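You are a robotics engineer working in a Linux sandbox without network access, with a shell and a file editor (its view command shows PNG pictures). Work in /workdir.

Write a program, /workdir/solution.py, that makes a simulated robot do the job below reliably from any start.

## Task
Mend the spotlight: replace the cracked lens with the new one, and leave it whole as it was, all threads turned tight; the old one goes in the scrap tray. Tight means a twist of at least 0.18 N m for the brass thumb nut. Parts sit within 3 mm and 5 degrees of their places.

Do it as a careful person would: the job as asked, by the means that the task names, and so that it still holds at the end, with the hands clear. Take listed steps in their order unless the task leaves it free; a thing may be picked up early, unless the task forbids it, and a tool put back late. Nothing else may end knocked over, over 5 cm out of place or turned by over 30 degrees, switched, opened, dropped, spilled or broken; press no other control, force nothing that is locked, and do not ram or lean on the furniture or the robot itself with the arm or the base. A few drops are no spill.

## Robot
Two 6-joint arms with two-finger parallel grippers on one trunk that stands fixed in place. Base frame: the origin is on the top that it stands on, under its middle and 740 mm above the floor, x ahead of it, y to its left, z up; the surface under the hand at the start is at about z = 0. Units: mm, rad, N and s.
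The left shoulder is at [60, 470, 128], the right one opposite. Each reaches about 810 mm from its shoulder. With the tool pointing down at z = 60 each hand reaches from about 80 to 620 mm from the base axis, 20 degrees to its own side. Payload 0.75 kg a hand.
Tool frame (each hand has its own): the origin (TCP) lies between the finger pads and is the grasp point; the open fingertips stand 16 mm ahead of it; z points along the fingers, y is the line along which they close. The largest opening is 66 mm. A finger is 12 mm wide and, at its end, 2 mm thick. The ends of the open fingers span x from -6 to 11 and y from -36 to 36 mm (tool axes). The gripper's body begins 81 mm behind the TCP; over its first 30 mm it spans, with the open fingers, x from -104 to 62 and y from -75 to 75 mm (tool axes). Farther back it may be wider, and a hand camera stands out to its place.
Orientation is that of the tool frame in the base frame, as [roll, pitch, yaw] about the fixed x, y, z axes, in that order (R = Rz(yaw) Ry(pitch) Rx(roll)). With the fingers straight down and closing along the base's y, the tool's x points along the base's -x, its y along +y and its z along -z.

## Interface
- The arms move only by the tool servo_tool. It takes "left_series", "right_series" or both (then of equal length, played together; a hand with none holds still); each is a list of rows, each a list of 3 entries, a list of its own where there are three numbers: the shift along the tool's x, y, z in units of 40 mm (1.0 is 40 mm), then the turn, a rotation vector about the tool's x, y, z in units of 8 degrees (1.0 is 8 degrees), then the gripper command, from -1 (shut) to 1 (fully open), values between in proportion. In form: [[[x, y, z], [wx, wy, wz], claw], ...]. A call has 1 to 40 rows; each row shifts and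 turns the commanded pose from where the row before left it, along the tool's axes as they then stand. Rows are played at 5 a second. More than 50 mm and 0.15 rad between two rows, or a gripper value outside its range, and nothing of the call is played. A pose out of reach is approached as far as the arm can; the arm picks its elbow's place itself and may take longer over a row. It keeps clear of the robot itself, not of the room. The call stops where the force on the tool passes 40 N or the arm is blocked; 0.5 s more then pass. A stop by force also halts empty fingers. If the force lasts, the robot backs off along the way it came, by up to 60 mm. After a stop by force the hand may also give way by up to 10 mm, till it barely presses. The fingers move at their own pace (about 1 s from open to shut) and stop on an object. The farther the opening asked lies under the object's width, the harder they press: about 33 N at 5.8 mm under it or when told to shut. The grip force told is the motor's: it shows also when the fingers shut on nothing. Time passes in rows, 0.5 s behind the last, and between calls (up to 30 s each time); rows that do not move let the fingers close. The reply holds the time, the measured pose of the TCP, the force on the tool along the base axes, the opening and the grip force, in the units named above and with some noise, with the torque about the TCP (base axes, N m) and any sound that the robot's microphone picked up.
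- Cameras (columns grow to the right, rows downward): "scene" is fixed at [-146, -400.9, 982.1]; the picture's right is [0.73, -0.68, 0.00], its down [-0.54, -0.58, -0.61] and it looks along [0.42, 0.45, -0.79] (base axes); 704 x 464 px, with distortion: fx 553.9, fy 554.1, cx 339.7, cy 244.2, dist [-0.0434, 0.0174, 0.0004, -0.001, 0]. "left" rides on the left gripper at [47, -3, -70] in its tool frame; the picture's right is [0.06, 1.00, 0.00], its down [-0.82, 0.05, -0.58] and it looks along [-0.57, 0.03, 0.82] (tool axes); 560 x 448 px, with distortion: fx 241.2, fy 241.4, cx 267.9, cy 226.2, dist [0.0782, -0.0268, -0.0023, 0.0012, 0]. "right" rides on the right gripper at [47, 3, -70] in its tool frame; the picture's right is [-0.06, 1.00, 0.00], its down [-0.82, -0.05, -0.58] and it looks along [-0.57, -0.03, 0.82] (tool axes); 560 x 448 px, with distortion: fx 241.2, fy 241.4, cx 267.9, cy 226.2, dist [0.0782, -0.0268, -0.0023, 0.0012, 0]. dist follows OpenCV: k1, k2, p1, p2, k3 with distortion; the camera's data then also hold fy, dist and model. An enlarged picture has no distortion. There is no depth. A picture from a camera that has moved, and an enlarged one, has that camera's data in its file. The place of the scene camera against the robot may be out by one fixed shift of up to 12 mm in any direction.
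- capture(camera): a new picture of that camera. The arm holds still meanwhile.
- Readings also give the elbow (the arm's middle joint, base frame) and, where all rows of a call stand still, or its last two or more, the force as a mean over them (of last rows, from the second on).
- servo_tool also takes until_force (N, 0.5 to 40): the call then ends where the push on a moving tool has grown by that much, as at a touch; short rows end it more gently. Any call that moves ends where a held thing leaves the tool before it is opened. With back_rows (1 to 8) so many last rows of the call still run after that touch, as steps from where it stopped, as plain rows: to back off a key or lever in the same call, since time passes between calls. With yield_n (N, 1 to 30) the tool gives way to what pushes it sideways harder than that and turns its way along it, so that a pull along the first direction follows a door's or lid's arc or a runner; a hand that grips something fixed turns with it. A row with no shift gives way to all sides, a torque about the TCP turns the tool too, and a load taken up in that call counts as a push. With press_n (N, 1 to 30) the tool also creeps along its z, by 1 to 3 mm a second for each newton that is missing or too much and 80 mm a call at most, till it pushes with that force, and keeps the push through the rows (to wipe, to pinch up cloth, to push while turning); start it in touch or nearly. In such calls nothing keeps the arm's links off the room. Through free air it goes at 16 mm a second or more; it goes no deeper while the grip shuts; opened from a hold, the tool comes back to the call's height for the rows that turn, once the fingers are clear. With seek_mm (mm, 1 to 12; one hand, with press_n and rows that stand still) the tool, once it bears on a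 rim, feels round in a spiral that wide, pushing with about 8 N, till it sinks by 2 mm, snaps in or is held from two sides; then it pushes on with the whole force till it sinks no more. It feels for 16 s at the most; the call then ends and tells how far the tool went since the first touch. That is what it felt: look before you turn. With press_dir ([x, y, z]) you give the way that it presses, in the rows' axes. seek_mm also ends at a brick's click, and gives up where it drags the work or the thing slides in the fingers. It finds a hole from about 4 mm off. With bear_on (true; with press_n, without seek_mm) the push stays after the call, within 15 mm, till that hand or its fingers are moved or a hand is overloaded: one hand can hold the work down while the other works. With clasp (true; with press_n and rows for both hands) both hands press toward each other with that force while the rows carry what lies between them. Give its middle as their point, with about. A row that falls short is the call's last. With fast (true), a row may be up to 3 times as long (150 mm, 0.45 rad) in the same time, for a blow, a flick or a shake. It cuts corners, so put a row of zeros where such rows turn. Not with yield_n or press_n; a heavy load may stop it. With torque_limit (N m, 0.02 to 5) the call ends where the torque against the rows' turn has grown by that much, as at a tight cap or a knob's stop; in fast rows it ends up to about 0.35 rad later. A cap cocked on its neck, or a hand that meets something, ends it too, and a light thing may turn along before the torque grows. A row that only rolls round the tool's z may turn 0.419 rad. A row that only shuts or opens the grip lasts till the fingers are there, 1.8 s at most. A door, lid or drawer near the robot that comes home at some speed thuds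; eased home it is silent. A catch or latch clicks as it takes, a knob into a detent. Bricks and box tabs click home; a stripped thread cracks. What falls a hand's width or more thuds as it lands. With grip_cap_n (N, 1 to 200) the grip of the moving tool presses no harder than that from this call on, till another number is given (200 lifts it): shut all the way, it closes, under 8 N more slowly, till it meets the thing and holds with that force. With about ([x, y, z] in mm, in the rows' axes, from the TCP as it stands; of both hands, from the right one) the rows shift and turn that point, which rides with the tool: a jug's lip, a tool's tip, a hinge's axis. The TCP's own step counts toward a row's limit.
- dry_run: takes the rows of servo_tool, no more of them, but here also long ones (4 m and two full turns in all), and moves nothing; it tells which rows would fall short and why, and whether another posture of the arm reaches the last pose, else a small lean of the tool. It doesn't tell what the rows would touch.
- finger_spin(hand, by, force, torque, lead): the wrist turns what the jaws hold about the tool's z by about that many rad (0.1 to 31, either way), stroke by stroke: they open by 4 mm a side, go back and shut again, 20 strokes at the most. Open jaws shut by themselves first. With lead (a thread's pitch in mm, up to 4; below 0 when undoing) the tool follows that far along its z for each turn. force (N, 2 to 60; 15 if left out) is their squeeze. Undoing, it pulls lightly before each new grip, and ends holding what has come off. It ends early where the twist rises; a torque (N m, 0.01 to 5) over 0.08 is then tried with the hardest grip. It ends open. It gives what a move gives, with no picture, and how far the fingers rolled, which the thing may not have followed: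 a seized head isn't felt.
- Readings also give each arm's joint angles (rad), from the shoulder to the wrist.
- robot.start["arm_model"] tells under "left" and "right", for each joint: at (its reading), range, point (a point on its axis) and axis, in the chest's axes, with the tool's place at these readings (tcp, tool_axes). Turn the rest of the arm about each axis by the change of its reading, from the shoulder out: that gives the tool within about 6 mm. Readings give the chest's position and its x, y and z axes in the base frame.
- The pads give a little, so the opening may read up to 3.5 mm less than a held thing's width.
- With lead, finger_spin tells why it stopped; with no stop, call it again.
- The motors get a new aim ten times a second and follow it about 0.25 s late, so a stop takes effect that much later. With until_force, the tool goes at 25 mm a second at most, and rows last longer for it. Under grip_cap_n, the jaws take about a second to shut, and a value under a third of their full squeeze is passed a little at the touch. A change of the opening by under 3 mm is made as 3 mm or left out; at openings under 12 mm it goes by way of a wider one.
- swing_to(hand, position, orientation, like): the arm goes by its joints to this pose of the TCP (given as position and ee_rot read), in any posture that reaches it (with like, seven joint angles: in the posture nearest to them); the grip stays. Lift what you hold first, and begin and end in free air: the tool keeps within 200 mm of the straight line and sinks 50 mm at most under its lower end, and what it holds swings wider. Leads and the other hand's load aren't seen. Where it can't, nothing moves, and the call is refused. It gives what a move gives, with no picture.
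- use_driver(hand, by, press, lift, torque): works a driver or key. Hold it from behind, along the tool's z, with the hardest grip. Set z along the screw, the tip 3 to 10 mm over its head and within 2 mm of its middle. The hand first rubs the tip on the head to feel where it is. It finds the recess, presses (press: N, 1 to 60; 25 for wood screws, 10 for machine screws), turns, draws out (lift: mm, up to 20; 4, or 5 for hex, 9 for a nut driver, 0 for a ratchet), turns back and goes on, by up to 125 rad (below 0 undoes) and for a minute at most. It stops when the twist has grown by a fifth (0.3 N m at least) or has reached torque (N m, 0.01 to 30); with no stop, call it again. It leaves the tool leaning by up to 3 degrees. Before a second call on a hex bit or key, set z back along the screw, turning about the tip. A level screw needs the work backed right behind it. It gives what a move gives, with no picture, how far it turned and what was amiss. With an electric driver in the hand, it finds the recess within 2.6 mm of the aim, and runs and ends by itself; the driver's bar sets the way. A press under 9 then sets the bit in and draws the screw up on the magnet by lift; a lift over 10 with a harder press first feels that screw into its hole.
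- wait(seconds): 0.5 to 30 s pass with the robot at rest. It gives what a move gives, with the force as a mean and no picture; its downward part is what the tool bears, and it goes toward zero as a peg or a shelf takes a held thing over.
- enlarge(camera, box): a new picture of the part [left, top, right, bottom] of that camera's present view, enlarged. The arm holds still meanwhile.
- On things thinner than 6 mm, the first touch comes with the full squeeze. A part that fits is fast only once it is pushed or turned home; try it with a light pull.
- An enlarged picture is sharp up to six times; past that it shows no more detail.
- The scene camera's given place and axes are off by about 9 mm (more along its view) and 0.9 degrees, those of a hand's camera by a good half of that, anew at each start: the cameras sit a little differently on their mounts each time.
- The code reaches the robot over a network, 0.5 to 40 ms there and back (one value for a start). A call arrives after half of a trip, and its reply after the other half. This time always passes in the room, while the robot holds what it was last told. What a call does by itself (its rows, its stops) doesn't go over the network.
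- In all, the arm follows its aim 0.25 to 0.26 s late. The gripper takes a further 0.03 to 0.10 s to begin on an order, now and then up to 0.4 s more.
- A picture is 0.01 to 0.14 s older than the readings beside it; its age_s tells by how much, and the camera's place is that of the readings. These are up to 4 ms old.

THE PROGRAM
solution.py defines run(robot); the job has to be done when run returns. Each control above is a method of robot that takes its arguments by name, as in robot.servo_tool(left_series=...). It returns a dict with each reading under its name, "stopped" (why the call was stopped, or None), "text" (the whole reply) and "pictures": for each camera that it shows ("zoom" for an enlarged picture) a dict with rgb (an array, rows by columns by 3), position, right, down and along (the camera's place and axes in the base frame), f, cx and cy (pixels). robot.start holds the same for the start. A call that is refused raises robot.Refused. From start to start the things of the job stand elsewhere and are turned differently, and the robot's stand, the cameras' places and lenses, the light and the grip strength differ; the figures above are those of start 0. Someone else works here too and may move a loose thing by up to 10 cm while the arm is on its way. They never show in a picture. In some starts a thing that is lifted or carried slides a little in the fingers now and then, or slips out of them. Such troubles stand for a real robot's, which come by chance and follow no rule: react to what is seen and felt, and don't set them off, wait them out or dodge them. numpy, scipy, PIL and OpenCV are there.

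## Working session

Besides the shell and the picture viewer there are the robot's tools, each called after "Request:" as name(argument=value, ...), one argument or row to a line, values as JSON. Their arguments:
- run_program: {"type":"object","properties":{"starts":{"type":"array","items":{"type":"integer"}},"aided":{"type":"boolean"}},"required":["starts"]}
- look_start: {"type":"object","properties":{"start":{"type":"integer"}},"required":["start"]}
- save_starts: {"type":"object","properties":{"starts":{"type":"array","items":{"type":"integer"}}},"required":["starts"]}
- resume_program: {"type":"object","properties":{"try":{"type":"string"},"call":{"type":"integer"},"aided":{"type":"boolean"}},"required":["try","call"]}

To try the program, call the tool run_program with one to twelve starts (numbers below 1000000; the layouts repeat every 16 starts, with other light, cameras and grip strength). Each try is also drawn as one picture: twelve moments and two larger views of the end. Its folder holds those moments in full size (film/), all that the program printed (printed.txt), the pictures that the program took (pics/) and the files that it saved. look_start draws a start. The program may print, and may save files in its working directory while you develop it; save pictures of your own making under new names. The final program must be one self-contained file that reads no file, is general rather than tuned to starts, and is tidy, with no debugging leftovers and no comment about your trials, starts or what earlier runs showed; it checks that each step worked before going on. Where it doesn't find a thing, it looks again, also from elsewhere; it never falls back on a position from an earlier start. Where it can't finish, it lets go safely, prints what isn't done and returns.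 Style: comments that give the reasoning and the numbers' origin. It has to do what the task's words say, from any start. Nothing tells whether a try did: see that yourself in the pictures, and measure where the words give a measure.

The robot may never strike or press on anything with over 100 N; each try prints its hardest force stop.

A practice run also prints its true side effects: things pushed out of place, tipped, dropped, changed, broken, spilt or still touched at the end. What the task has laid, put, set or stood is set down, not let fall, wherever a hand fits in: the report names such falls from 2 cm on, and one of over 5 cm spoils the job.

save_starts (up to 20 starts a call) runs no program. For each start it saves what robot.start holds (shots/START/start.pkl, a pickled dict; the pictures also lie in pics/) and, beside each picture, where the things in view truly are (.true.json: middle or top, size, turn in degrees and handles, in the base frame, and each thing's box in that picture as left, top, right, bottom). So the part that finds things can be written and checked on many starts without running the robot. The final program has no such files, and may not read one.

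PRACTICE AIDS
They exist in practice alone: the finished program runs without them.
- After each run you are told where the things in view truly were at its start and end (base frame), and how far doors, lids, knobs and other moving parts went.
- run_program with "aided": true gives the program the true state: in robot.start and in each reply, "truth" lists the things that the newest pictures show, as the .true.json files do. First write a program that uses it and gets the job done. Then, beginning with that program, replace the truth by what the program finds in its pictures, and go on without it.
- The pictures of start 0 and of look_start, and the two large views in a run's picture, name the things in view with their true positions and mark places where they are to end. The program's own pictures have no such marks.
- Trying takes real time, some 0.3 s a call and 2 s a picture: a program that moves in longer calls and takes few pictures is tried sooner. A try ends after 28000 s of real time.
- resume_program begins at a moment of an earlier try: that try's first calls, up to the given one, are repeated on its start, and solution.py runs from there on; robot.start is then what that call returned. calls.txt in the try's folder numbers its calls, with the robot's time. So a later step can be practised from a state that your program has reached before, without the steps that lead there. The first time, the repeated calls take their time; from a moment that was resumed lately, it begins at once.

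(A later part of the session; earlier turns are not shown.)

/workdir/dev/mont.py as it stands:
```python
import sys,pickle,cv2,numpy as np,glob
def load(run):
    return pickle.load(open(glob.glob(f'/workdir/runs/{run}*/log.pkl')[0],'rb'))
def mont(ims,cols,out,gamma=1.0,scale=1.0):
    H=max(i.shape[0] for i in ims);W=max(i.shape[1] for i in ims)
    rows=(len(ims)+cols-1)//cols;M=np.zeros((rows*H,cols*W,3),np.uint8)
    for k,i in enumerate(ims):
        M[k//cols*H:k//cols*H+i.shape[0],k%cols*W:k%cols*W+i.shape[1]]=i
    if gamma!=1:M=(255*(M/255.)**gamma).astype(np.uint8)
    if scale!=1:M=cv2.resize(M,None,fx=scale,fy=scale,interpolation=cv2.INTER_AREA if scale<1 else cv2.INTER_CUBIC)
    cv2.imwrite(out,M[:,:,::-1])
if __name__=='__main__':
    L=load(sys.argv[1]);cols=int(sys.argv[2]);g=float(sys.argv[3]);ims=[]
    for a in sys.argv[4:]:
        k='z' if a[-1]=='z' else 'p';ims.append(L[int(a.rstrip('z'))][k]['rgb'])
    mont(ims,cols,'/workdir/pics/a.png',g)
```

```bash
cd /workdir/dev; ls -la . src; cat build.sh; cat src/a_geometry.py src/b_solids.py src/c_parts.py
```

```text
.:
total 107844
drwxr-xr-x 3 agent agent      4096 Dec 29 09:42 .
drwxr-xr-x 8 agent agent      4096 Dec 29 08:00 ..
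-rw-r--r-- 1 agent agent    168743 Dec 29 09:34 ALL17.pkl
-rw-r--r-- 1 agent agent      3055 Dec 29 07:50 G004.pkl
-rw-r--r-- 1 agent agent 110068018 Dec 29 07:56 G005.pkl
-rw-r--r-- 1 agent agent      1396 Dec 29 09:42 G16.pkl
-rw-r--r-- 1 agent agent      2066 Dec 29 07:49 Ms004.pkl
-rw-r--r-- 1 agent agent      1523 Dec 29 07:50 ba.py
-rw-r--r-- 1 agent agent      2058 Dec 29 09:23 ba2.py
-rwxr-xr-x 1 agent agent       173 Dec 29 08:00 build.sh
-rw-r--r-- 1 agent agent     27815 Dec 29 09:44 core.py
-rw-r--r-- 1 agent agent      2394 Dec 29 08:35 devtools.py
-rw-r--r-- 1 agent agent      5029 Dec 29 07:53 geo.py
-rw-r--r-- 1 agent agent       724 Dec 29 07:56 kin0.py
-rw-r--r-- 1 agent agent      1079 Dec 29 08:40 kview.py
-rw-r--r-- 1 agent agent      2505 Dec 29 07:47 lib0.py
-rw-r--r-- 1 agent agent       877 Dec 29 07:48 mont.py
-rw-r--r-- 1 agent agent       770 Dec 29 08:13 plot.py
drwxr-xr-x 2 agent agent      4096 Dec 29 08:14 src
-rw-r--r-- 1 agent agent       624 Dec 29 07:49 t1.py
-rw-r--r-- 1 agent agent      3033 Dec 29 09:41 t10.py
-rw-r--r-- 1 agent agent      1793 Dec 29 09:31 t11.py
-rw-r--r-- 1 agent agent       908 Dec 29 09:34 t12.py
-rw-r--r-- 1 agent agent      1703 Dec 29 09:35 t13.py
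-rw-r--r-- 1 agent agent       963 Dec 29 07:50 t2.py
-rw-r--r-- 1 agent agent       495 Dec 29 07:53 t3.py
-rw-r--r-- 1 agent agent      1215 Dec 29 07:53 t4.py
-rw-r--r-- 1 agent agent      1616 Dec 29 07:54 t5.py
-rw-r--r-- 1 agent agent      1175 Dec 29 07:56 t6.py
-rw-r--r-- 1 agent agent      2052 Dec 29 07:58 t7.py
-rw-r--r-- 1 agent agent       945 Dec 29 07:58 t8.py
-rw-r--r-- 1 agent agent       604 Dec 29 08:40 t9.py
-rw-r--r-- 1 agent agent      4261 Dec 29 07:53 vis0.py
-rw-r--r-- 1 agent agent      1770 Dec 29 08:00 x1.py
-rw-r--r-- 1 agent agent      1224 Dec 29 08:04 x2.py
-rw-r--r-- 1 agent agent      1807 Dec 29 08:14 x3.py
-rw-r--r-- 1 agent agent      2142 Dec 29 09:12 x4.py
-rw-r--r-- 1 agent agent      1005 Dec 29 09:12 x4lib.py
-rw-r--r-- 1 agent agent      1104 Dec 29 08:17 x5.py
-rw-r--r-- 1 agent agent      1661 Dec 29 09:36 x6.py

src:
total 48
drwxr-xr-x 2 agent agent 4096 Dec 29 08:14 .
drwxr-xr-x 3 agent agent 4096 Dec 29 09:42 ..
-rw-r--r-- 1 agent agent 4189 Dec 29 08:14 a_geometry.py
-rw-r--r-- 1 agent agent 5747 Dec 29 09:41 b_solids.py
-rw-r--r-- 1 agent agent 1932 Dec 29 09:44 c_parts.py
-rw-r--r-- 1 agent agent 5164 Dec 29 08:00 d_fit.py
-rw-r--r-- 1 agent agent 3456 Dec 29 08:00 e_arm.py
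-rw-r--r-- 1 agent agent 7327 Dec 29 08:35 f_control.py
#!/bin/bash
# usage: build.sh [extra dev files]
cd /workdir/dev; cat src/*.py > core.py; cat core.py "$@" > /workdir/solution.py; python3 -m py_compile /workdir/solution.py
"""Mend the spotlight."""
import cv2
import numpy as np
from scipy.spatial.transform import Rotation

# ---------------------------------------------------------------- poses (4 x 4, mm and rad)

UP = np.array([0., 0., 1.])


def rot(vector):
    return cv2.Rodrigues(np.asarray(vector, float))[0]


def rotvec(R):
    return Rotation.from_matrix(R).as_rotvec()


def frame(R=np.eye(3), p=(0, 0, 0)):
    T = np.eye(4)
    T[:3, :3], T[:3, 3] = R, p
    return T


def shift(x=0., y=0., z=0.):
    return frame(p=(x, y, z))


def upright(x, y, z=0., yaw=0.):
    return frame(rot(UP * yaw), (x, y, z))


def inv(T):
    return frame(T[:3, :3].T, -T[:3, :3].T @ T[:3, 3])


def apply(T, points):
    return np.asarray(points, float) @ T[:3, :3].T + T[:3, 3]


def gap(A, B):
    """Shift and turn, in the outer frame's axes, that take pose A to pose B."""
    return np.r_[B[:3, 3] - A[:3, 3], rotvec(B[:3, :3] @ A[:3, :3].T)]


def moved(T, step):
    """The inverse of gap: pose T after that shift and turn."""
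    return frame(rot(step[3:]) @ T[:3, :3], T[:3, 3] + step[:3])


def yaw_of(T):
    return np.arctan2(T[1, 0] - T[0, 1], T[0, 0] + T[1, 1])


def tilt_of(T):
    """Degrees between a pose's z and the vertical."""
    return np.degrees(np.arccos(np.clip(T[2, 2], -1, 1)))


def wrap(angle, period=2 * np.pi):
    return (angle + period / 2) % period - period / 2


def hand_down(x, y, z, yaw=0.):
    """Tool pose with the fingers straight down; at yaw 0 they close along y."""
    return frame(rot(UP * yaw) @ np.diag([-1., 1., -1.]), (x, y, z))


class Picture:
    """A picture with its lens. pose (camera in the world) and tool are set by whoever took it."""

    def __init__(self, data):
        self.rgb = np.asarray(data['rgb'])
        self.f = np.array([data['f'], data.get('fy', data['f'])])
        self.centre = np.array([data['cx'], data['cy']])
        self.dist = np.asarray(data.get('dist', np.zeros(5)), float)
        self.size = np.array(self.rgb.shape[1::-1])
        u, _, v = np.linalg.svd(np.c_[data['right'], data['down'], data['along']])
        self.pose = frame(u @ v, data['position'])
        self.tool = None
        self.smooth = cv2.GaussianBlur(self.rgb.astype(np.float32), (0, 0), 0.7)
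        self.free = np.ones(self.rgb.shape[:2], np.uint8)    # 0 where the fingers hide the view

    def project(self, points):
        """Pixels of world points."""
        X = apply(inv(self.pose), points)
        x, y = (X[..., i] / np.maximum(X[..., 2], 1e-3) for i in (0, 1))
        k1, k2, p1, p2, k3 = self.dist
        r2 = np.minimum(x * x + y * y, 2.5)      # the polynomial folds back beyond the corners
        g = 1 + r2 * (k1 + r2 * (k2 + r2 * k3))
        return np.stack([x * g + 2 * p1 * x * y + p2 * (r2 + 2 * x * x),
                         y * g + p1 * (r2 + 2 * y * y) + 2 * p2 * x * y], -1) * self.f + self.centre

    def rays(self, pixels):
        """Unit directions, in the world, through pixels."""
        n = (np.asarray(pixels, float).reshape(-1, 1, 2) - self.centre) / self.f
        n = cv2.undistortPoints(n, np.eye(3), self.dist).reshape(-1, 2)
        d = np.c_[n, np.ones(len(n))] @ self.pose[:3, :3].T
        return d / np.linalg.norm(d, axis=1, keepdims=True)

    def on_level(self, pixels, z):
        """World points at height z that show at these pixels."""
        d, eye = self.rays(pixels), self.pose[:3, 3]
        return eye + d * ((z - eye[2]) / np.minimum(d[:, 2], -1e-3))[:, None]

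    def box(self, points, margin):
        """The part of the picture, [left, top, right, bottom], that holds these world points."""
        u = self.project(points)
        low = np.clip(u.min(0) - margin, 0, self.size - 40)
        return [int(v) for v in np.r_[low, np.clip(u.max(0) + margin, low + 40, self.size)]]

    def shows(self, points, margin=3):
        """Which world points fall inside the picture and beside the fingers."""
        u = self.project(points)
        ok = ((u > margin) & (u < self.size - 1 - margin)).all(-1)
        ok &= apply(inv(self.pose), points)[..., 2] > 10
        i = np.clip(np.round(u), 0, self.size - 1).astype(int)
        return ok & (self.free[i[..., 1], i[..., 0]] > 0)


# ---------------------------------------------------------------- solids and their edges

def along(a, b, spacing):
    """Points, with their direction, spread over the line from a to b."""
    a, b = np.asarray(a, float), np.asarray(b, float)
    length = np.linalg.norm(b - a)
    n = int(length / spacing)
    return np.c_[a + ((np.arange(n) + .5) / max(n, 1))[:, None] * (b - a),
                 np.tile((b - a) / length, (n, 1))]


def around(x, y, z, r, spacing):
    """Points, with their direction, spread over a level circle."""
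    n = max(12, int(2 * np.pi * r / spacing))
    a = (np.arange(n) + .5) * 2 * np.pi / n
    c, s = np.cos(a), np.sin(a)
    return np.c_[x + r * c, y + r * s, z + 0 * a, -s, c, 0 * a]


def carried(T, edges):
    return np.c_[apply(T, edges[:, :3]), edges[:, 3:] @ T[:3, :3].T]


SKIN = 0.04     # mm that a solid is shrunk by, so that it doesn't hide its own edges


class Block:
    """A box with upright bores (x, y, r). With no spacing it only hides other things."""

    def __init__(self, a, b, bores=(), pose=np.eye(4), spacing=5.):
        self.lo, self.hi = np.minimum(a, b).astype(float), np.maximum(a, b).astype(float)
        self.bores, self.pose = bores, pose
        lines = [np.zeros((0, 6))]
        for axis in range(3 if spacing else 0):
            for corner in ((0, 0), (0, 1), (1, 0), (1, 1)):
                ends = [np.where(np.insert(corner, axis, end), self.hi, self.lo) for end in (0, 1)]
                lines.append(along(*ends, spacing))
        for x, y, r in bores if spacing else ():
            lines += [around(x, y, z, r, .7 * spacing) for z in (self.lo[2], self.hi[2])]
        self.lines = np.vstack(lines)

    def edges(self, eye):
        return self.lines

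    def span(self, eye, rays):
        """Where each ray eye + t * ray enters and leaves."""
        a, b = (self.lo + SKIN - eye) / rays, (self.hi - SKIN - eye) / rays
        return np.minimum(a, b).max(1), np.maximum(a, b).min(1)


class Plate(Block):
    """A dark box with bevelled edges. Of a bevel, the lower edge stands out against what lies
    behind it, and the upper one where the side below it is in view."""

    def __init__(self, a, b, bevel, bores=()):
        super().__init__(a, b, bores, spacing=0)
        self.rims = []
        for axis in (0, 1):
            for way, wall in ((-1, self.lo[axis]), (1, self.hi[axis])):
                def rim(inset, z):
                    ends = np.array([self.lo + 1, self.hi - 1])
                    ends[:, axis], ends[:, 2] = wall - way * inset, z
                    return along(*ends, 4.)
                facing = np.vstack([rim(bevel, self.hi[2]), rim(0, self.lo[2] + bevel)])
                self.rims.append((axis, way, wall, facing, rim(0, self.hi[2] - bevel)))
        self.lines = np.vstack([self.lines] + [around(x, y, z, r, min(3., r / 2))
                                               for x, y, r in bores for z in (self.lo[2], self.hi[2])])
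        self.hi[2] -= bevel

    def edges(self, eye):
        return np.vstack([self.lines] + [facing if way * (eye[axis] - wall) > 0 else far
                                         for axis, way, wall, facing, far in self.rims])


class Tube:
    """An upright cylinder, solid or with a bore."""

    def __init__(self, r, z0, z1, bore=0., pose=np.eye(4), spacing=3.):
        self.r, self.z, self.pose, self.spacing = r, (z0, z1), pose, spacing
        self.bores = [(0, 0, bore)] if bore else []
        self.lines = np.vstack([np.zeros((0, 6))] + [around(0, 0, z, radius, spacing)
                               for z in self.z for radius in (r, bore) if radius and spacing])

    def edges(self, eye):
        distance = np.hypot(eye[0], eye[1])
        if not self.spacing or distance < 1.5 * self.r:
            return self.lines
        flanks = np.arctan2(eye[1], eye[0]) + np.arccos(self.r / distance) * np.array([-1, 1])
        return np.vstack([self.lines] + [
            along(*[(self.r * np.cos(a), self.r * np.sin(a), z) for z in self.z], self.spacing)
            for a in flanks])

    def span(self, eye, rays):
        a, b = (rays[:, :2] ** 2).sum(1), rays[:, :2] @ eye[:2]
        root = np.sqrt(np.maximum(b * b - a * (eye[:2] @ eye[:2] - (self.r - SKIN) ** 2), 0))
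        low, high = (self.z[0] + SKIN - eye[2]) / rays[:, 2], (self.z[1] - SKIN - eye[2]) / rays[:, 2]
        return (np.maximum((-b - root) / a, np.minimum(low, high)),
                np.minimum((-b + root) / a, np.maximum(low, high)))


def hidden(things, eye, points):
    """Which points lie behind one of the things, a list of (solids, pose), as seen from eye."""
    behind = np.zeros(len(points), bool)
    for solids, pose in things:
        for solid in solids:
            back = inv(pose @ solid.pose)
            start = apply(back, eye)
            rays = apply(back, points) - start
            rays[np.abs(rays) < 1e-9] = 1e-9
            enter, leave = solid.span(start, rays)
            leave = np.minimum(leave, 1)
            hit = (enter < leave) & (leave > 0)
            for x, y, r in solid.bores:
                off = [np.hypot(*(start[:2] - (x, y) + t[:, None] * rays[:, :2]).T) for t in (enter, leave)]
                hit &= np.maximum(*off) > r + 2 * SKIN
            behind |= hit
    return behind


def edges_in_view(picture, things, others=()):
    """World points and directions of the things' edges that the picture should show."""
    eye = picture.pose[:3, 3]
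    edges = np.vstack([carried(pose @ solid.pose, solid.edges(apply(inv(pose @ solid.pose), eye)))
                       for solids, pose in things for solid in solids])
    edges = edges[picture.shows(edges[:, :3])]
    return edges[~hidden(list(things) + list(others), eye, edges[:, :3])]


# ---------------------------------------------------------------- the spotlight's parts
# Sizes are measured from pictures. Each part's origin is the middle of its underside, the body's lies
# on the table, and the studs stand on the y axis.

SIDES = (-1, 1)
STUD_Y, STUD_TOP = 60., 164.
DECK_Z, SEAT_TOP, SHADE_Z, NUT_Z = 125., 131., 148., 152.
THREAD_TOP, PITCH = 158., 1.        # above the thread the stud is a plain pilot; M6

BODY = [Plate((-42.5, -75, 116.8), (42.5, 75, DECK_Z), 1.1),
        Block((-39, -84.4, 0), (39, 84.4, 4), spacing=8),       # foot plate
        Block((-40, -54, 10), (40, 54, 117), spacing=0),        # housing
        Block((-12, -66, 4), (12, 66, 95), spacing=0),          # yoke
        Tube(31, DECK_Z, SEAT_TOP, bore=27.6, spacing=4),       # the lens's seat
        Tube(19.85, DECK_Z, DECK_Z + .1, spacing=6)]            # reflector
for stud in (shift(y=-STUD_Y), shift(y=STUD_Y)):
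    BODY += [Tube(3, DECK_Z, STUD_TOP - 2.4, pose=stud, spacing=2),
             Tube(2, STUD_TOP - .01, STUD_TOP, pose=stud, spacing=1)]

LENS = [Tube(26, 0, 18, bore=22.9), Tube(22.9, 0, 15, spacing=0)]

STUD_HOLES = [(0, side * STUD_Y, 3.95) for side in SIDES]
RETAINER = [Block((-27.75, -73.1, 18), (27.75, 73.1, 23), [(0, 0, 21.05)] + STUD_HOLES, spacing=4)]
RETAINER += [Block((-27.75, side * 47.2, 0), (27.75, side * 73.1, 18)) for side in SIDES]

SHADE = [Plate((-27.9, -73.1, 0), (27.9, 73.1, 4), .25, [(0, 0, 22)] + STUD_HOLES)]
for half in (upright(0, 0), upright(0, 0, 0, np.pi)):       # a long flap, a short one and a hinge pin
    SHADE += [Block((-.95, -28.8, 0), (.95, 28.8, 47.3), pose=half @ frame(rot((0, .249, 0)), (26.1, 0, 6))),
              Block((-19.85, 25.6, 4), (19.85, 28, 29.4), pose=half),
              Tube(.5, -19.7, 19.7, pose=half @ frame(rot((np.pi / 2, 0, 0)), (25.2, 0, 7.25)), spacing=5)]

NUT = [Tube(13.05, 6.5, 17, bore=3.2, spacing=2), Tube(8, 0, 6.5, bore=3.2)]
```

```bash
cd /workdir/dev; cat src/d_fit.py src/e_arm.py src/f_control.py
```

```text
# ---------------------------------------------------------------- fitting a pose to edges

def edge_directions(picture, edges):
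    """Pixels of edge points and the unit direction of the edge there."""
    u = picture.project(edges[:, :3])
    t = picture.project(edges[:, :3] + .1 * edges[:, 3:]) - u
    return u, t / np.maximum(np.linalg.norm(t, axis=1, keepdims=True), 1e-9)


def nearest_edges(picture, u, t, reach):
    """Looks across each edge point for a step in colour: its offset (pixels), weight, normal."""
    normal = np.c_[-t[:, 1], t[:, 0]]
    steps = np.arange(-int(2.5 * reach + 2), int(2.5 * reach + 2) + .1, .5)
    across = (u[:, None] + steps[:, None] * normal[:, None]).astype(np.float32)
    colour = np.mean([cv2.remap(picture.smooth, across + (k * t[:, None]).astype(np.float32), None,
                                cv2.INTER_LINEAR, borderMode=cv2.BORDER_REPLICATE)
                      for k in range(-2, 3)], axis=0)      # along the edge, against the grain
    slope = np.linalg.norm(colour[:, 2:] - colour[:, :-2], axis=2)
    a, b, c = slope[:, :-2], slope[:, 1:-1], slope[:, 2:]
    place = steps[2:-2] + .25 * (a - c) / np.minimum(a - 2 * b + c, -1e-6)
    # The parts are black, so a step counts by its size against the root of the brightness.
    strength = b * 5 / np.sqrt(colour[:, 2:-2].mean(2) + 4)
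    strength = np.where((b > a) & (b >= c) & (strength > .8), np.minimum(strength, 8), 0)
    best = (strength * np.exp(-.5 * (np.clip(place, -99, 99) / reach) ** 2)).argmax(1)
    rows = np.arange(len(u))
    weight = np.minimum(strength[rows, best], 6) / 6
    return np.where(weight > 0, place[rows, best], 0), weight, normal


class Fit:
    """Outcome of fit_edges: the world motion found, how well the edges agree, how sure it is."""

    def __init__(self, motion, score=0., count=0, information=np.zeros((6, 6))):
        self.motion, self.score, self.count, self.information = motion, score, count, information


def fit_edges(picture, edges_at, pivot, sigma, reaches):
    """Moves a model till its edges lie on the picture's.

    edges_at(motion) gives the model's visible edges after a world motion. sigma (mm, rad) is how far
    it is likely to be off, about the pivot; reaches are the shrinking search widths in pixels.
    """
    total, prior = np.zeros(6), np.diag(1 / np.asarray(sigma, float) ** 2)
    centre = shift(*pivot)
    motion = np.eye(4)
    for reach in reaches:
        edges = edges_at(motion)
        if len(edges) < 12:
            return Fit(motion)
        points = edges[:, :3]
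        u, t = edge_directions(picture, edges)
        offset, weight, normal = nearest_edges(picture, u, t, reach)
        slide = np.stack([((picture.project(points + .01 * axis) - u) * normal).sum(1) * 100
                          for axis in np.eye(3)], 1)
        J = np.c_[slide, np.cross(points - pivot - total[:3], slide)]
        step = np.zeros(6)
        for _ in range(5):
            w = weight / (1 + ((offset - J @ step) / (.6 * reach)) ** 2) / max(1., reach) ** 2
            information = J.T @ (J * w[:, None])
            step = np.linalg.solve(information + prior, J.T @ (w * offset) - prior @ total)
        total = gap(centre, moved(moved(centre, total), step))
        motion = moved(centre, total) @ inv(centre)
    score = np.mean(weight * np.exp(-.5 * ((offset - J @ step) / .8) ** 2))
    return Fit(motion, score, len(edges), information)


def slide_search(picture, edges, span):
    """World motion (a turn about the camera) that best lays edges on the picture, within span px."""
    root = np.sqrt(cv2.GaussianBlur(picture.smooth, (0, 0), 1.3) + 4) * 10
    gx, gy = cv2.Sobel(root, -1, 1, 0) / 8, cv2.Sobel(root, -1, 0, 1) / 8
    angles = np.arange(12) * np.pi / 12
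    maps = np.array([np.minimum(np.linalg.norm(gx * np.cos(a) + gy * np.sin(a), axis=2), 5)
                     for a in angles]) * picture.free
    maps = np.pad(maps - maps.mean(0), ((0, 0), (span, span), (span, span)))
    u, t = edge_directions(picture, edges)
    bins = np.round(np.arctan2(t[:, 0], -t[:, 1]) / angles[1]).astype(int) % 12
    votes = sum(maps[k, y:y + 2 * span + 1, x:x + 2 * span + 1]
                for (x, y), k in zip(np.round(u).astype(int), bins))
    best = np.array(np.unravel_index(votes.argmax(), votes.shape))[::-1] - span
    a, b = picture.rays([u.mean(0), u.mean(0) + best])
    eye = shift(*picture.pose[:3, 3])
    return eye @ frame(rot(np.cross(a, b))) @ inv(eye)


WIDE, NARROW = (8, 6, 4, 3, 2, 1.5, 1.2, 1), (3, 2, 1.5, 1.2, 1)


def fit_things(picture, things, pivot, sigma, reaches=NARROW, others=(), span=0):
    """Fits things, a list of (solids, pose) that move as one; others only hide them."""
    first = np.eye(4)
    if span:
        edges = edges_in_view(picture, things, others)
        if len(edges) < 12:
            return Fit(first)
        first = slide_search(picture, edges, span)

    def edges_at(motion):
        return edges_in_view(picture, [(s, motion @ first @ pose) for s, pose in things], others)

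    fit = fit_edges(picture, edges_at, apply(first, pivot), sigma, reaches)
    fit.motion = fit.motion @ first
    return fit


# ---------------------------------------------------------------- an arm and its hand camera

JOINTS = [0, 1, 3, 4, 5, 6]     # of the seven readings, the third is no joint

# A finger's outline in the tool frame, y counted from half the opening.
TIP_NEAR, TIP_BACK, TIP_FAR = (8.2, 0., 17.1), (8., 1.5, 17.7), (-1.6, -.1, 17.)
ROOT_FAR, ROOT_BACK = (-15.4, 3.7, -20.), (13.6, 13.4, -10.)


def finger_points(points, width, side):
    return (np.array(points, float) + (0, width / 2, 0)) * (1, side, 1)


def finger_edges(width):
    lines = [(TIP_NEAR, TIP_FAR, .8), (TIP_FAR, ROOT_FAR, 1.3), (TIP_BACK, ROOT_BACK, 1.3)]
    return np.vstack([along(*finger_points([a, b], width, side), spacing)[1:-1]
                      for a, b, spacing in lines for side in SIDES])


def finger_mask(picture, width):
    """Marks what the fingers and their carriages cover of a hand camera's picture."""
    outline = [TIP_BACK, TIP_NEAR, TIP_FAR, ROOT_FAR, (-24, 5, -48), (-24, 70, -60), (17, 70, -26),
               (16.5, 19.5, -24)]
    for side in SIDES:
        corners = finger_points(outline, width, side)
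        rim = np.linspace(corners, np.roll(corners, -1, 0), 8, axis=1).reshape(-1, 3)
        pixels = np.round(np.clip(picture.project(apply(picture.tool, rim)), -9999, 9999)).astype(np.int32)
        cv2.fillPoly(picture.free, [pixels], 0)
        cv2.polylines(picture.free, [pixels], True, 0, 7)


class Chain:
    """Forward and inverse kinematics from robot.start['arm_model']."""

    def __init__(self, start, side):
        model = start['arm_model'][side]
        self.at, self.range, self.point, axis = (np.array(model[k], float)[JOINTS]
                                                 for k in ('at', 'range', 'point', 'axis'))
        self.axis = axis / np.linalg.norm(axis, axis=1, keepdims=True)
        self.chest = shift(*start['chest position'])
        u, _, v = np.linalg.svd(np.array(model['tool_axes']).T)
        self.tcp = frame(u @ v, model['tcp'])

    def forward(self, q):
        """The tool's pose, and each joint's axis and a point on it."""
        T, axes, points = self.chest, [], []
        for axis, point, angle in zip(self.axis, self.point, q - self.at):
            axes.append(T[:3, :3] @ axis)
            points.append(apply(T, point))
            R = rot(axis * angle)
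            T = T @ frame(R, point - R @ point)
        return T @ self.tcp, np.array(axes), np.array(points)

    def jacobian(self, q, point=None):
        T, axes, points = self.forward(q)
        return np.c_[np.cross(axes, (T[:3, 3] if point is None else point) - points), axes].T

    def inverse(self, T, q):
        """Joint angles near q that reach T, or None."""
        for _ in range(30):
            error = gap(self.forward(q)[0], T)
            if np.abs(error[:3]).max() < .01 and np.abs(error[3:]).max() < 1e-4:
                return q
            step = np.linalg.lstsq(self.jacobian(q), error, rcond=None)[0]
            q = q + step * min(1, .4 / np.abs(step).max())
        return None

    def weights(self, q):
        """Torque (N m) of the arm's weight at each joint, for links of about 0.8 kg each."""
        T, axes, points = self.forward(q)
        links = [(1, (points[1] + points[2]) / 2), (3, points[3]), (5, apply(T, (0, 0, -110)))]
        return np.array([sum(axes[j] @ np.cross(middle - points[j], -8e-3 * UP)
                             for last, middle in links if j <= last) for j in range(6)])


MOUNT = frame(Rotation.from_euler('xyz', [-35.09, .03, 93.43], degrees=True).as_matrix(), (47.3, 2.8, -70.3))
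SPOT_PIVOT = np.array([0., 0., 150.])
TIP_PIVOT = np.array([0., 0., 10.])
OPEN = 66.
DEG = np.pi / 180


def six(mm, degrees):
    """Spread or tolerance of a pose: three lengths and three angles."""
    return np.r_[np.broadcast_to(mm, 3), np.broadcast_to(degrees, 3) * DEG]


class Arm:
    PRIOR = np.r_[np.array([.3, 1.5, 1.5, 2.5, 2.5, 2.5]) * DEG, [.004] * 4, six(4., .5), [30, 30, 10 * DEG]]

    def __init__(self, robot, side):
        self.robot, self.side = robot, side
        self.chain = Chain(robot.start, side)
        self.errors = np.zeros(19)      # joint zeros (6), sag (4), camera mount (6), spotlight (3)
        self.spot_guess = np.eye(4)
        self.sightings = []
        self.claw = 1.
        self.take(robot.start)
        self.aim = self.read.copy()
        self.lag = np.zeros(6)

    # -- readings

    def take(self, reply):
        self.reply = reply
        self.read = frame(Rotation.from_euler('xyz', reply[self.side + '_ee_rot']).as_matrix(),
                          reply[self.side + '_position'])
        rough = np.array(reply[self.side + '_joint angles'])[JOINTS]
        exact = self.chain.inverse(self.read, rough)
        self.q = exact if exact is not None and np.abs(exact - rough).max() < .02 else rough
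        self.width = reply[self.side + '_width']

    def slack(self, weights):
        return self.errors[:6] + np.r_[0, self.errors[6:10], 0] * weights

    def tool_at(self, q):
        return self.chain.forward(q + self.slack(self.chain.weights(q)))[0]

    @property
    def tool(self):
        """The tool's true pose."""
        return self.tool_at(self.q)

    @property
    def mount(self):
        return moved(MOUNT, self.errors[10:16])

    @property
    def spot(self):
        x, y, yaw = self.errors[16:]
        return moved(self.spot_guess, np.array([x, y, 0, 0, 0, yaw]))

    def joints_for(self, pose, near=None):
        """Motor angles that truly give a pose; None if it is out of reach."""
        q = self.chain.inverse(pose, self.q if near is None else near)
        return None if q is None else q - self.slack(self.chain.weights(q))

    # -- calibration

    def learn(self, picture, seen, fit, on_arm):
        """Adds a sighting (pose seen of the spotlight's or the fingers' pivot) and solves anew."""
        floor = six(.25, (.15, .25, .1)) if on_arm else six(.05, .1)
        spread = np.linalg.inv(fit.information + np.diag(six(30., 20.) ** -2)) + np.diag(floor ** 2)
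        self.sightings.append((picture.q if on_arm else None, self.chain.weights(picture.q),
                               inv(picture.pose) @ seen, np.linalg.inv(spread)))
        for _ in range(3):
            A = np.diag(self.PRIOR ** -2.)
            b = -A @ self.errors
            for sighting in self.sightings:
                miss, J = self.miss(*sighting[:3])
                weight = sighting[3] / max(1., np.sqrt(miss @ sighting[3] @ miss) / 4)
                A += J.T @ weight @ J
                b -= J.T @ weight @ miss
            self.errors += np.linalg.solve(A, b)

    def miss(self, q, weights, seen):
        J = np.zeros((6, 19))
        if q is None:
            tool, expected = np.eye(4), shift(*TIP_PIVOT)
        else:
            q = q + self.slack(weights)
            tool, expected = self.chain.forward(q)[0], self.spot @ shift(*SPOT_PIVOT)
            J[:, :6] = self.chain.jacobian(q, expected[:3, 3])
            J[:, 6:10] = J[:, 1:5] * weights[1:5]
            J[(0, 1, 5), (16, 17, 18)] = -1
        camera, axes = tool @ self.mount, tool[:3, :3]
        J[:3, 10:13] = J[3:, 13:16] = axes
        J[:3, 13:16] = np.cross(axes.T, expected[:3, 3] - camera[:3, 3]).T
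        return gap(expected, camera @ seen), J

    # -- pictures

    def look(self, points=None, margin=10):
        """A picture of the hand camera, enlarged round the world points if there are any."""
        self.take(self.robot.wait(seconds=.5))
        if points is None:
            data = self.robot.capture(camera=self.side)['pictures'][self.side]
        else:
            whole = self.place(Picture(self.robot.start['pictures'][self.side]))
            data = self.robot.enlarge(camera=self.side, box=whole.box(points, margin))['pictures']['zoom']
        picture = self.place(Picture(data))
        finger_mask(picture, self.width)
        return picture

    def place(self, picture, q=None):
        picture.q = self.q if q is None else q
        picture.tool = self.tool_at(picture.q)
        picture.pose = picture.tool @ self.mount
        return picture

    # -- motion

    def play(self, aims, step=25., turn=.12, **options):
        """Sends the command along straight lines through the aims (as the motors read)."""
        rows = []
        for aim, step in zip(aims, np.broadcast_to(step, len(aims))):
            way = gap(self.aim, aim)
            n = int(np.ceil(max(1, np.linalg.norm(way[:3]) / step, np.linalg.norm(way[3:]) / turn)))
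            for _ in range(n):
                ahead = moved(self.aim, way / n)
                local = inv(self.aim) @ ahead
                rows.append([(local[:3, 3] / 40).tolist(), (rotvec(local[:3, :3]) / (8 * DEG)).tolist(),
                             float(self.claw)])
                self.aim = ahead
        for first in range(0, len(rows), 40):
            self.take(self.robot.servo_tool(**{self.side + '_series': rows[first:first + 40]}, **options))
            if self.reply['stopped']:
                self.aim = self.read.copy()
                return False
        return True

    def go(self, *poses, step=25., **options):
        """Moves through true poses; friction leaves it a few mm off."""
        aims, q = [], self.q
        for pose in poses:
            q = self.joints_for(pose, q)
            if q is None:
                raise Trouble('a pose is out of reach')
            aims.append(self.chain.forward(q)[0])
        return self.play(aims, step, **options)

    def nudge(self, way, step=2., **options):
        """Shifts the command by a world shift and turn."""
        return self.play([moved(self.aim, np.asarray(way, float))], step, **options)

    def settle(self, pose, tolerance=six((.4, .4, 1.5), (.5, .5, .3)), tries=6, lift=14.):
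        """Comes down on a true pose, again and again, aiming off by what it missed the last time."""
        q = self.joints_for(pose)
        if q is None:
            raise Trouble('a pose is out of reach')
        rise = np.linalg.solve(self.chain.jacobian(q), np.r_[UP * lift, 0, 0, 0])
        rise = np.where(np.abs(rise) < .014, np.copysign(.014, rise), rise)
        for count in range(tries):
            aim = self.chain.forward(q + self.lag)[0]
            self.play([self.chain.forward(q + self.lag + rise)[0], aim], (20., 3.))
            error = gap(self.tool, pose)
            log('   settle', count, error * KK, 'lag', self.lag * 1e3)
            if (np.abs(error) < tolerance).all():
                return True
            self.lag = self.lag + (q - self.q) * (1 if count == 0 else .6)
        return False

    def grip(self, width, **options):
        self.claw = float(np.clip(2 * width / OPEN - 1, -1, 1))
        self.play([self.aim], **options)


class Trouble(Exception):
    pass
```

```bash
cd /workdir/dev; cat devtools.py x3.py x4lib.py kview.py
```

```text
import pickle, os, time
np.set_printoptions(precision=2,suppress=True,linewidth=200)
LOGF=None;PICS=[]
KK=np.array([1,1,1,57.3,57.3,57.3])
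def log(*a):
    global LOGF
    if LOGF is None: LOGF=open('log.txt','w')
    print(*a,file=LOGF,flush=True)
def keep(tag,p,**k):
    d=dict(tag=tag,rgb=p.rgb,f=p.f,centre=p.centre,dist=p.dist,pose=p.pose,tool=p.tool,q=getattr(p,'q',None),**k)
    pickle.dump(d,open(f'k{len(PICS):03d}.pkl','wb'));PICS.append(tag)
def state(a,tag=''):
    r=a.reply;s=a.side;log(tag,'t',r['time'],'tool',a.tool[:3,3],'tilt',round(180-tilt_of(a.tool),2),'aim-read',gap(a.read,a.aim)[:3],'F',r[s+'_wrist_force'],'M',r[s+'_moment'],'w',a.width,r[s+'_grip_force'],r['stopped'])
def brief(r):
    return ' | '.join(l for l in r['text'].split('\n') if not l.startswith(('left_','chest','right_elbow','right_joint','right_ee','right joints')))
def corners(lo,hi): return np.array([[x,y,z] for x in(lo[0],hi[0]) for y in(lo[1],hi[1]) for z in(lo[2],hi[2])],float)
def dump(a,name): pickle.dump({k:v for k,v in a.__dict__.items() if k not in('robot','reply','chain')},open(name,'wb'))
class Rec:
    """Counts calls, so that a try can be resumed from a checkpoint."""
    def __init__(s,robot,base=None):
        s.robot=robot;s.n=0;s.start=robot.start;s.Refused=robot.Refused;s.now=robot.start
        if base: s.start=pickle.load(open(base+'/start.pkl','rb'))
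        pickle.dump(dict(s.start),open('start.pkl','wb'))
    def __getattr__(s,name):
        def f(**k):
            s.n+=1;t=time.time();r=getattr(s.robot,name)(**k)
            if name in('finger_spin','use_driver') or r.get('stopped') or any(o in k for o in('seek_mm','press_n','torque_limit')): log('  #',s.n,name,{a:b for a,b in k.items() if 'series' not in a},brief(r))
            return r
        return f
def checkpoint(a,name,**k):
    log('CHECKPOINT',name,'call',a.robot.n,'t',a.reply['time'])
    pickle.dump(dict(n=a.robot.n,arm={k:v for k,v in a.__dict__.items() if k not in('robot','reply','chain')},**k),open(name+'.ck','wb'))
def restore(robot,base,name):
    base='/workdir/runs/'+base;R=Rec(robot,base);a=Arm(R,'right');d=pickle.load(open(f'{base}/{name}.ck','rb'))
    a.__dict__.update(d['arm']);a.take(R.now);R.n=d['n'];return R,a,d
def truth(r,word):
    return [(t['name'],{k:v for k,v in t.items() if k not in('name','box')}) for t in (r.get('truth') or []) if word in t.get('name','')]
def stack(S,level=5,nuts=(-1,1)):
    t=[(BODY,S),(LENS,S@shift(z=DECK_Z)),(RETAINER,S@shift(z=DECK_Z)),(SHADE,S@shift(z=SHADE_Z))][:level]
    return t+[(NUT,S@shift(0,s*STUD_Y,NUT_Z)) for s in (nuts if level==5 else ())]
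def sight(a,level=5,nuts=(-1,1),first=False,tag='',learn=True):
    S=a.spot;p=a.look(apply(S,corners((-40,-78,125),(40,78,195))),60 if first else 10);piv=apply(S,SPOT_PIVOT)
    f=fit_things(p,stack(S,level,nuts),piv,six(15.,5.) if first else six(3.,1.5),WIDE if first else NARROW,span=70 if first else 12)
    if first:
        g=fit_things(p,stack(f.motion@S,level,nuts),apply(f.motion,piv),six(5.,3.),WIDE[2:]);g.motion=g.motion@f.motion;f=g
    log('sight',tag,round(f.score,2),f.count,gap(S@shift(*SPOT_PIVOT),f.motion@S@shift(*SPOT_PIVOT))*KK)
    keep('spot'+tag,p,S=f.motion@S,level=level,nuts=nuts,width=a.width)
    if learn:a.learn(p,f.motion@S@shift(*SPOT_PIVOT),f,True)
def fingers(a):
    E=finger_edges(a.width);p=a.look(apply(a.tool,E[:,:3]),12);p.pose=a.mount;p.free[:]=1
    def at(m):
        e=carried(m,E);return e[p.shows(e[:,:3])]
    m0=slide_search(p,at(np.eye(4)),40)
    f=fit_edges(p,lambda m:at(m@m0),apply(m0,TIP_PIVOT),six(4.,2.),WIDE);M=f.motion@m0
    log('fingers',round(f.score,2),f.count,gap(shift(*TIP_PIVOT),M@shift(*TIP_PIVOT))*KK);keep('fingers',p,S=M,width=a.width)
    a.learn(p,M@shift(*TIP_PIVOT),f,False)
def calibrate(a,robot):
    a.spot_guess=upright(290,-80)
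    a.go(hand_down(220,-230,280,0));fingers(a)
    a.go(hand_down(285,-90,260,0));sight(a,first=True)
    a.go(hand_down(290,-110,260,1.57));sight(a,first=True)
    a.go(hand_down(290,-60,250,-1.2));sight(a)
    a.go(hand_down(280,-140,235,0));sight(a)
    a.go(hand_down(280,-30,232,0));sight(a)
    log(a.errors[:6]/DEG,a.errors[6:10]*1e3,a.errors[10:16]*KK,a.errors[16:])
def roll(a,angle,lift=0.,**o):
    n=int(np.ceil(abs(angle)/.41));rows=[]
    for i in range(n):
        rows.append([[0,0,-lift/n/40],[0,0,angle/n/(8*DEG)],a.claw])
    a.aim=a.aim@frame(rot((0,0,angle)),(0,0,-lift))
    a.take(a.robot.servo_tool(right_series=rows,**o))
def where(robot,w):
    r=robot.capture(camera='scene');return [(t['centre'],t['yaw'],t['tilt']) for t in r.get('truth',[]) if w in t['name'] and 'centre' in t]
def shot(a,tag,pts=None,m=10): keep(tag,a.look(pts,m),S=a.spot,width=a.width)
def exact(a,G,n=2):
    for i in range(n):
        e=gap(a.tool,G);a.nudge(e*.8,3)
    log('  exact',gap(a.tool,G)*KK)
def down_to(a,z,step=3):
    a.nudge([0,0,z-a.tool[2,3],0,0,0],step)
def touch_down(a,z,n=8):
    down_to(a,z+5,6);f0=a.reply['right_wrist_force'][2]
    for i in range(n):
        a.nudge([0,0,-2,0,0,0],2)
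        if a.reply['right_wrist_force'][2]-f0>5:break
    state(a,'touched')
def tour(a,tag,box,poses):
    for P in poses:
        a.go(hand_down(*P));shot(a,tag,box)
import sys,pickle,glob,numpy as np,cv2
from mont import mont
import core
from core import *
def kload(run):
    return [pickle.load(open(f,'rb')) for f in sorted(glob.glob(f'/workdir/runs/{run}*/k[0-9]*.pkl'))]
def pic(d):
    p=Picture(dict(rgb=d['rgb'],f=d['f'][0],fy=d['f'][1],cx=d['centre'][0],cy=d['centre'][1],dist=d['dist'],right=d['pose'][:3,0],down=d['pose'][:3,1],along=d['pose'][:3,2],position=d['pose'][:3,3]))
    p.tool=d['tool'];p.q=d['q'];return p
def overlay(p,things,gamma=.6,up=2,others=()):
    im=cv2.resize((255*(p.rgb/255.)**gamma).astype(np.uint8),None,fx=up,fy=up,interpolation=cv2.INTER_CUBIC)
    for u in p.project(edges_in_view(p,things,others)[:,:3]): cv2.circle(im,tuple(np.round((u+.5)*up-.5).astype(int)),1,(255,0,0),-1)
    return im
if __name__=='__main__':
    K=kload(sys.argv[1])
    if len(sys.argv)==2: print([(i,k['tag']) for i,k in enumerate(K)]);sys.exit()
    mont([cv2.putText(K[int(i)]['rgb'].copy(),f"{i} {K[int(i)]['tag']}",(5,15),0,.5,(255,255,0)) for i in sys.argv[4:]],int(sys.argv[2]),'/workdir/pics/a.png',float(sys.argv[3]))
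```

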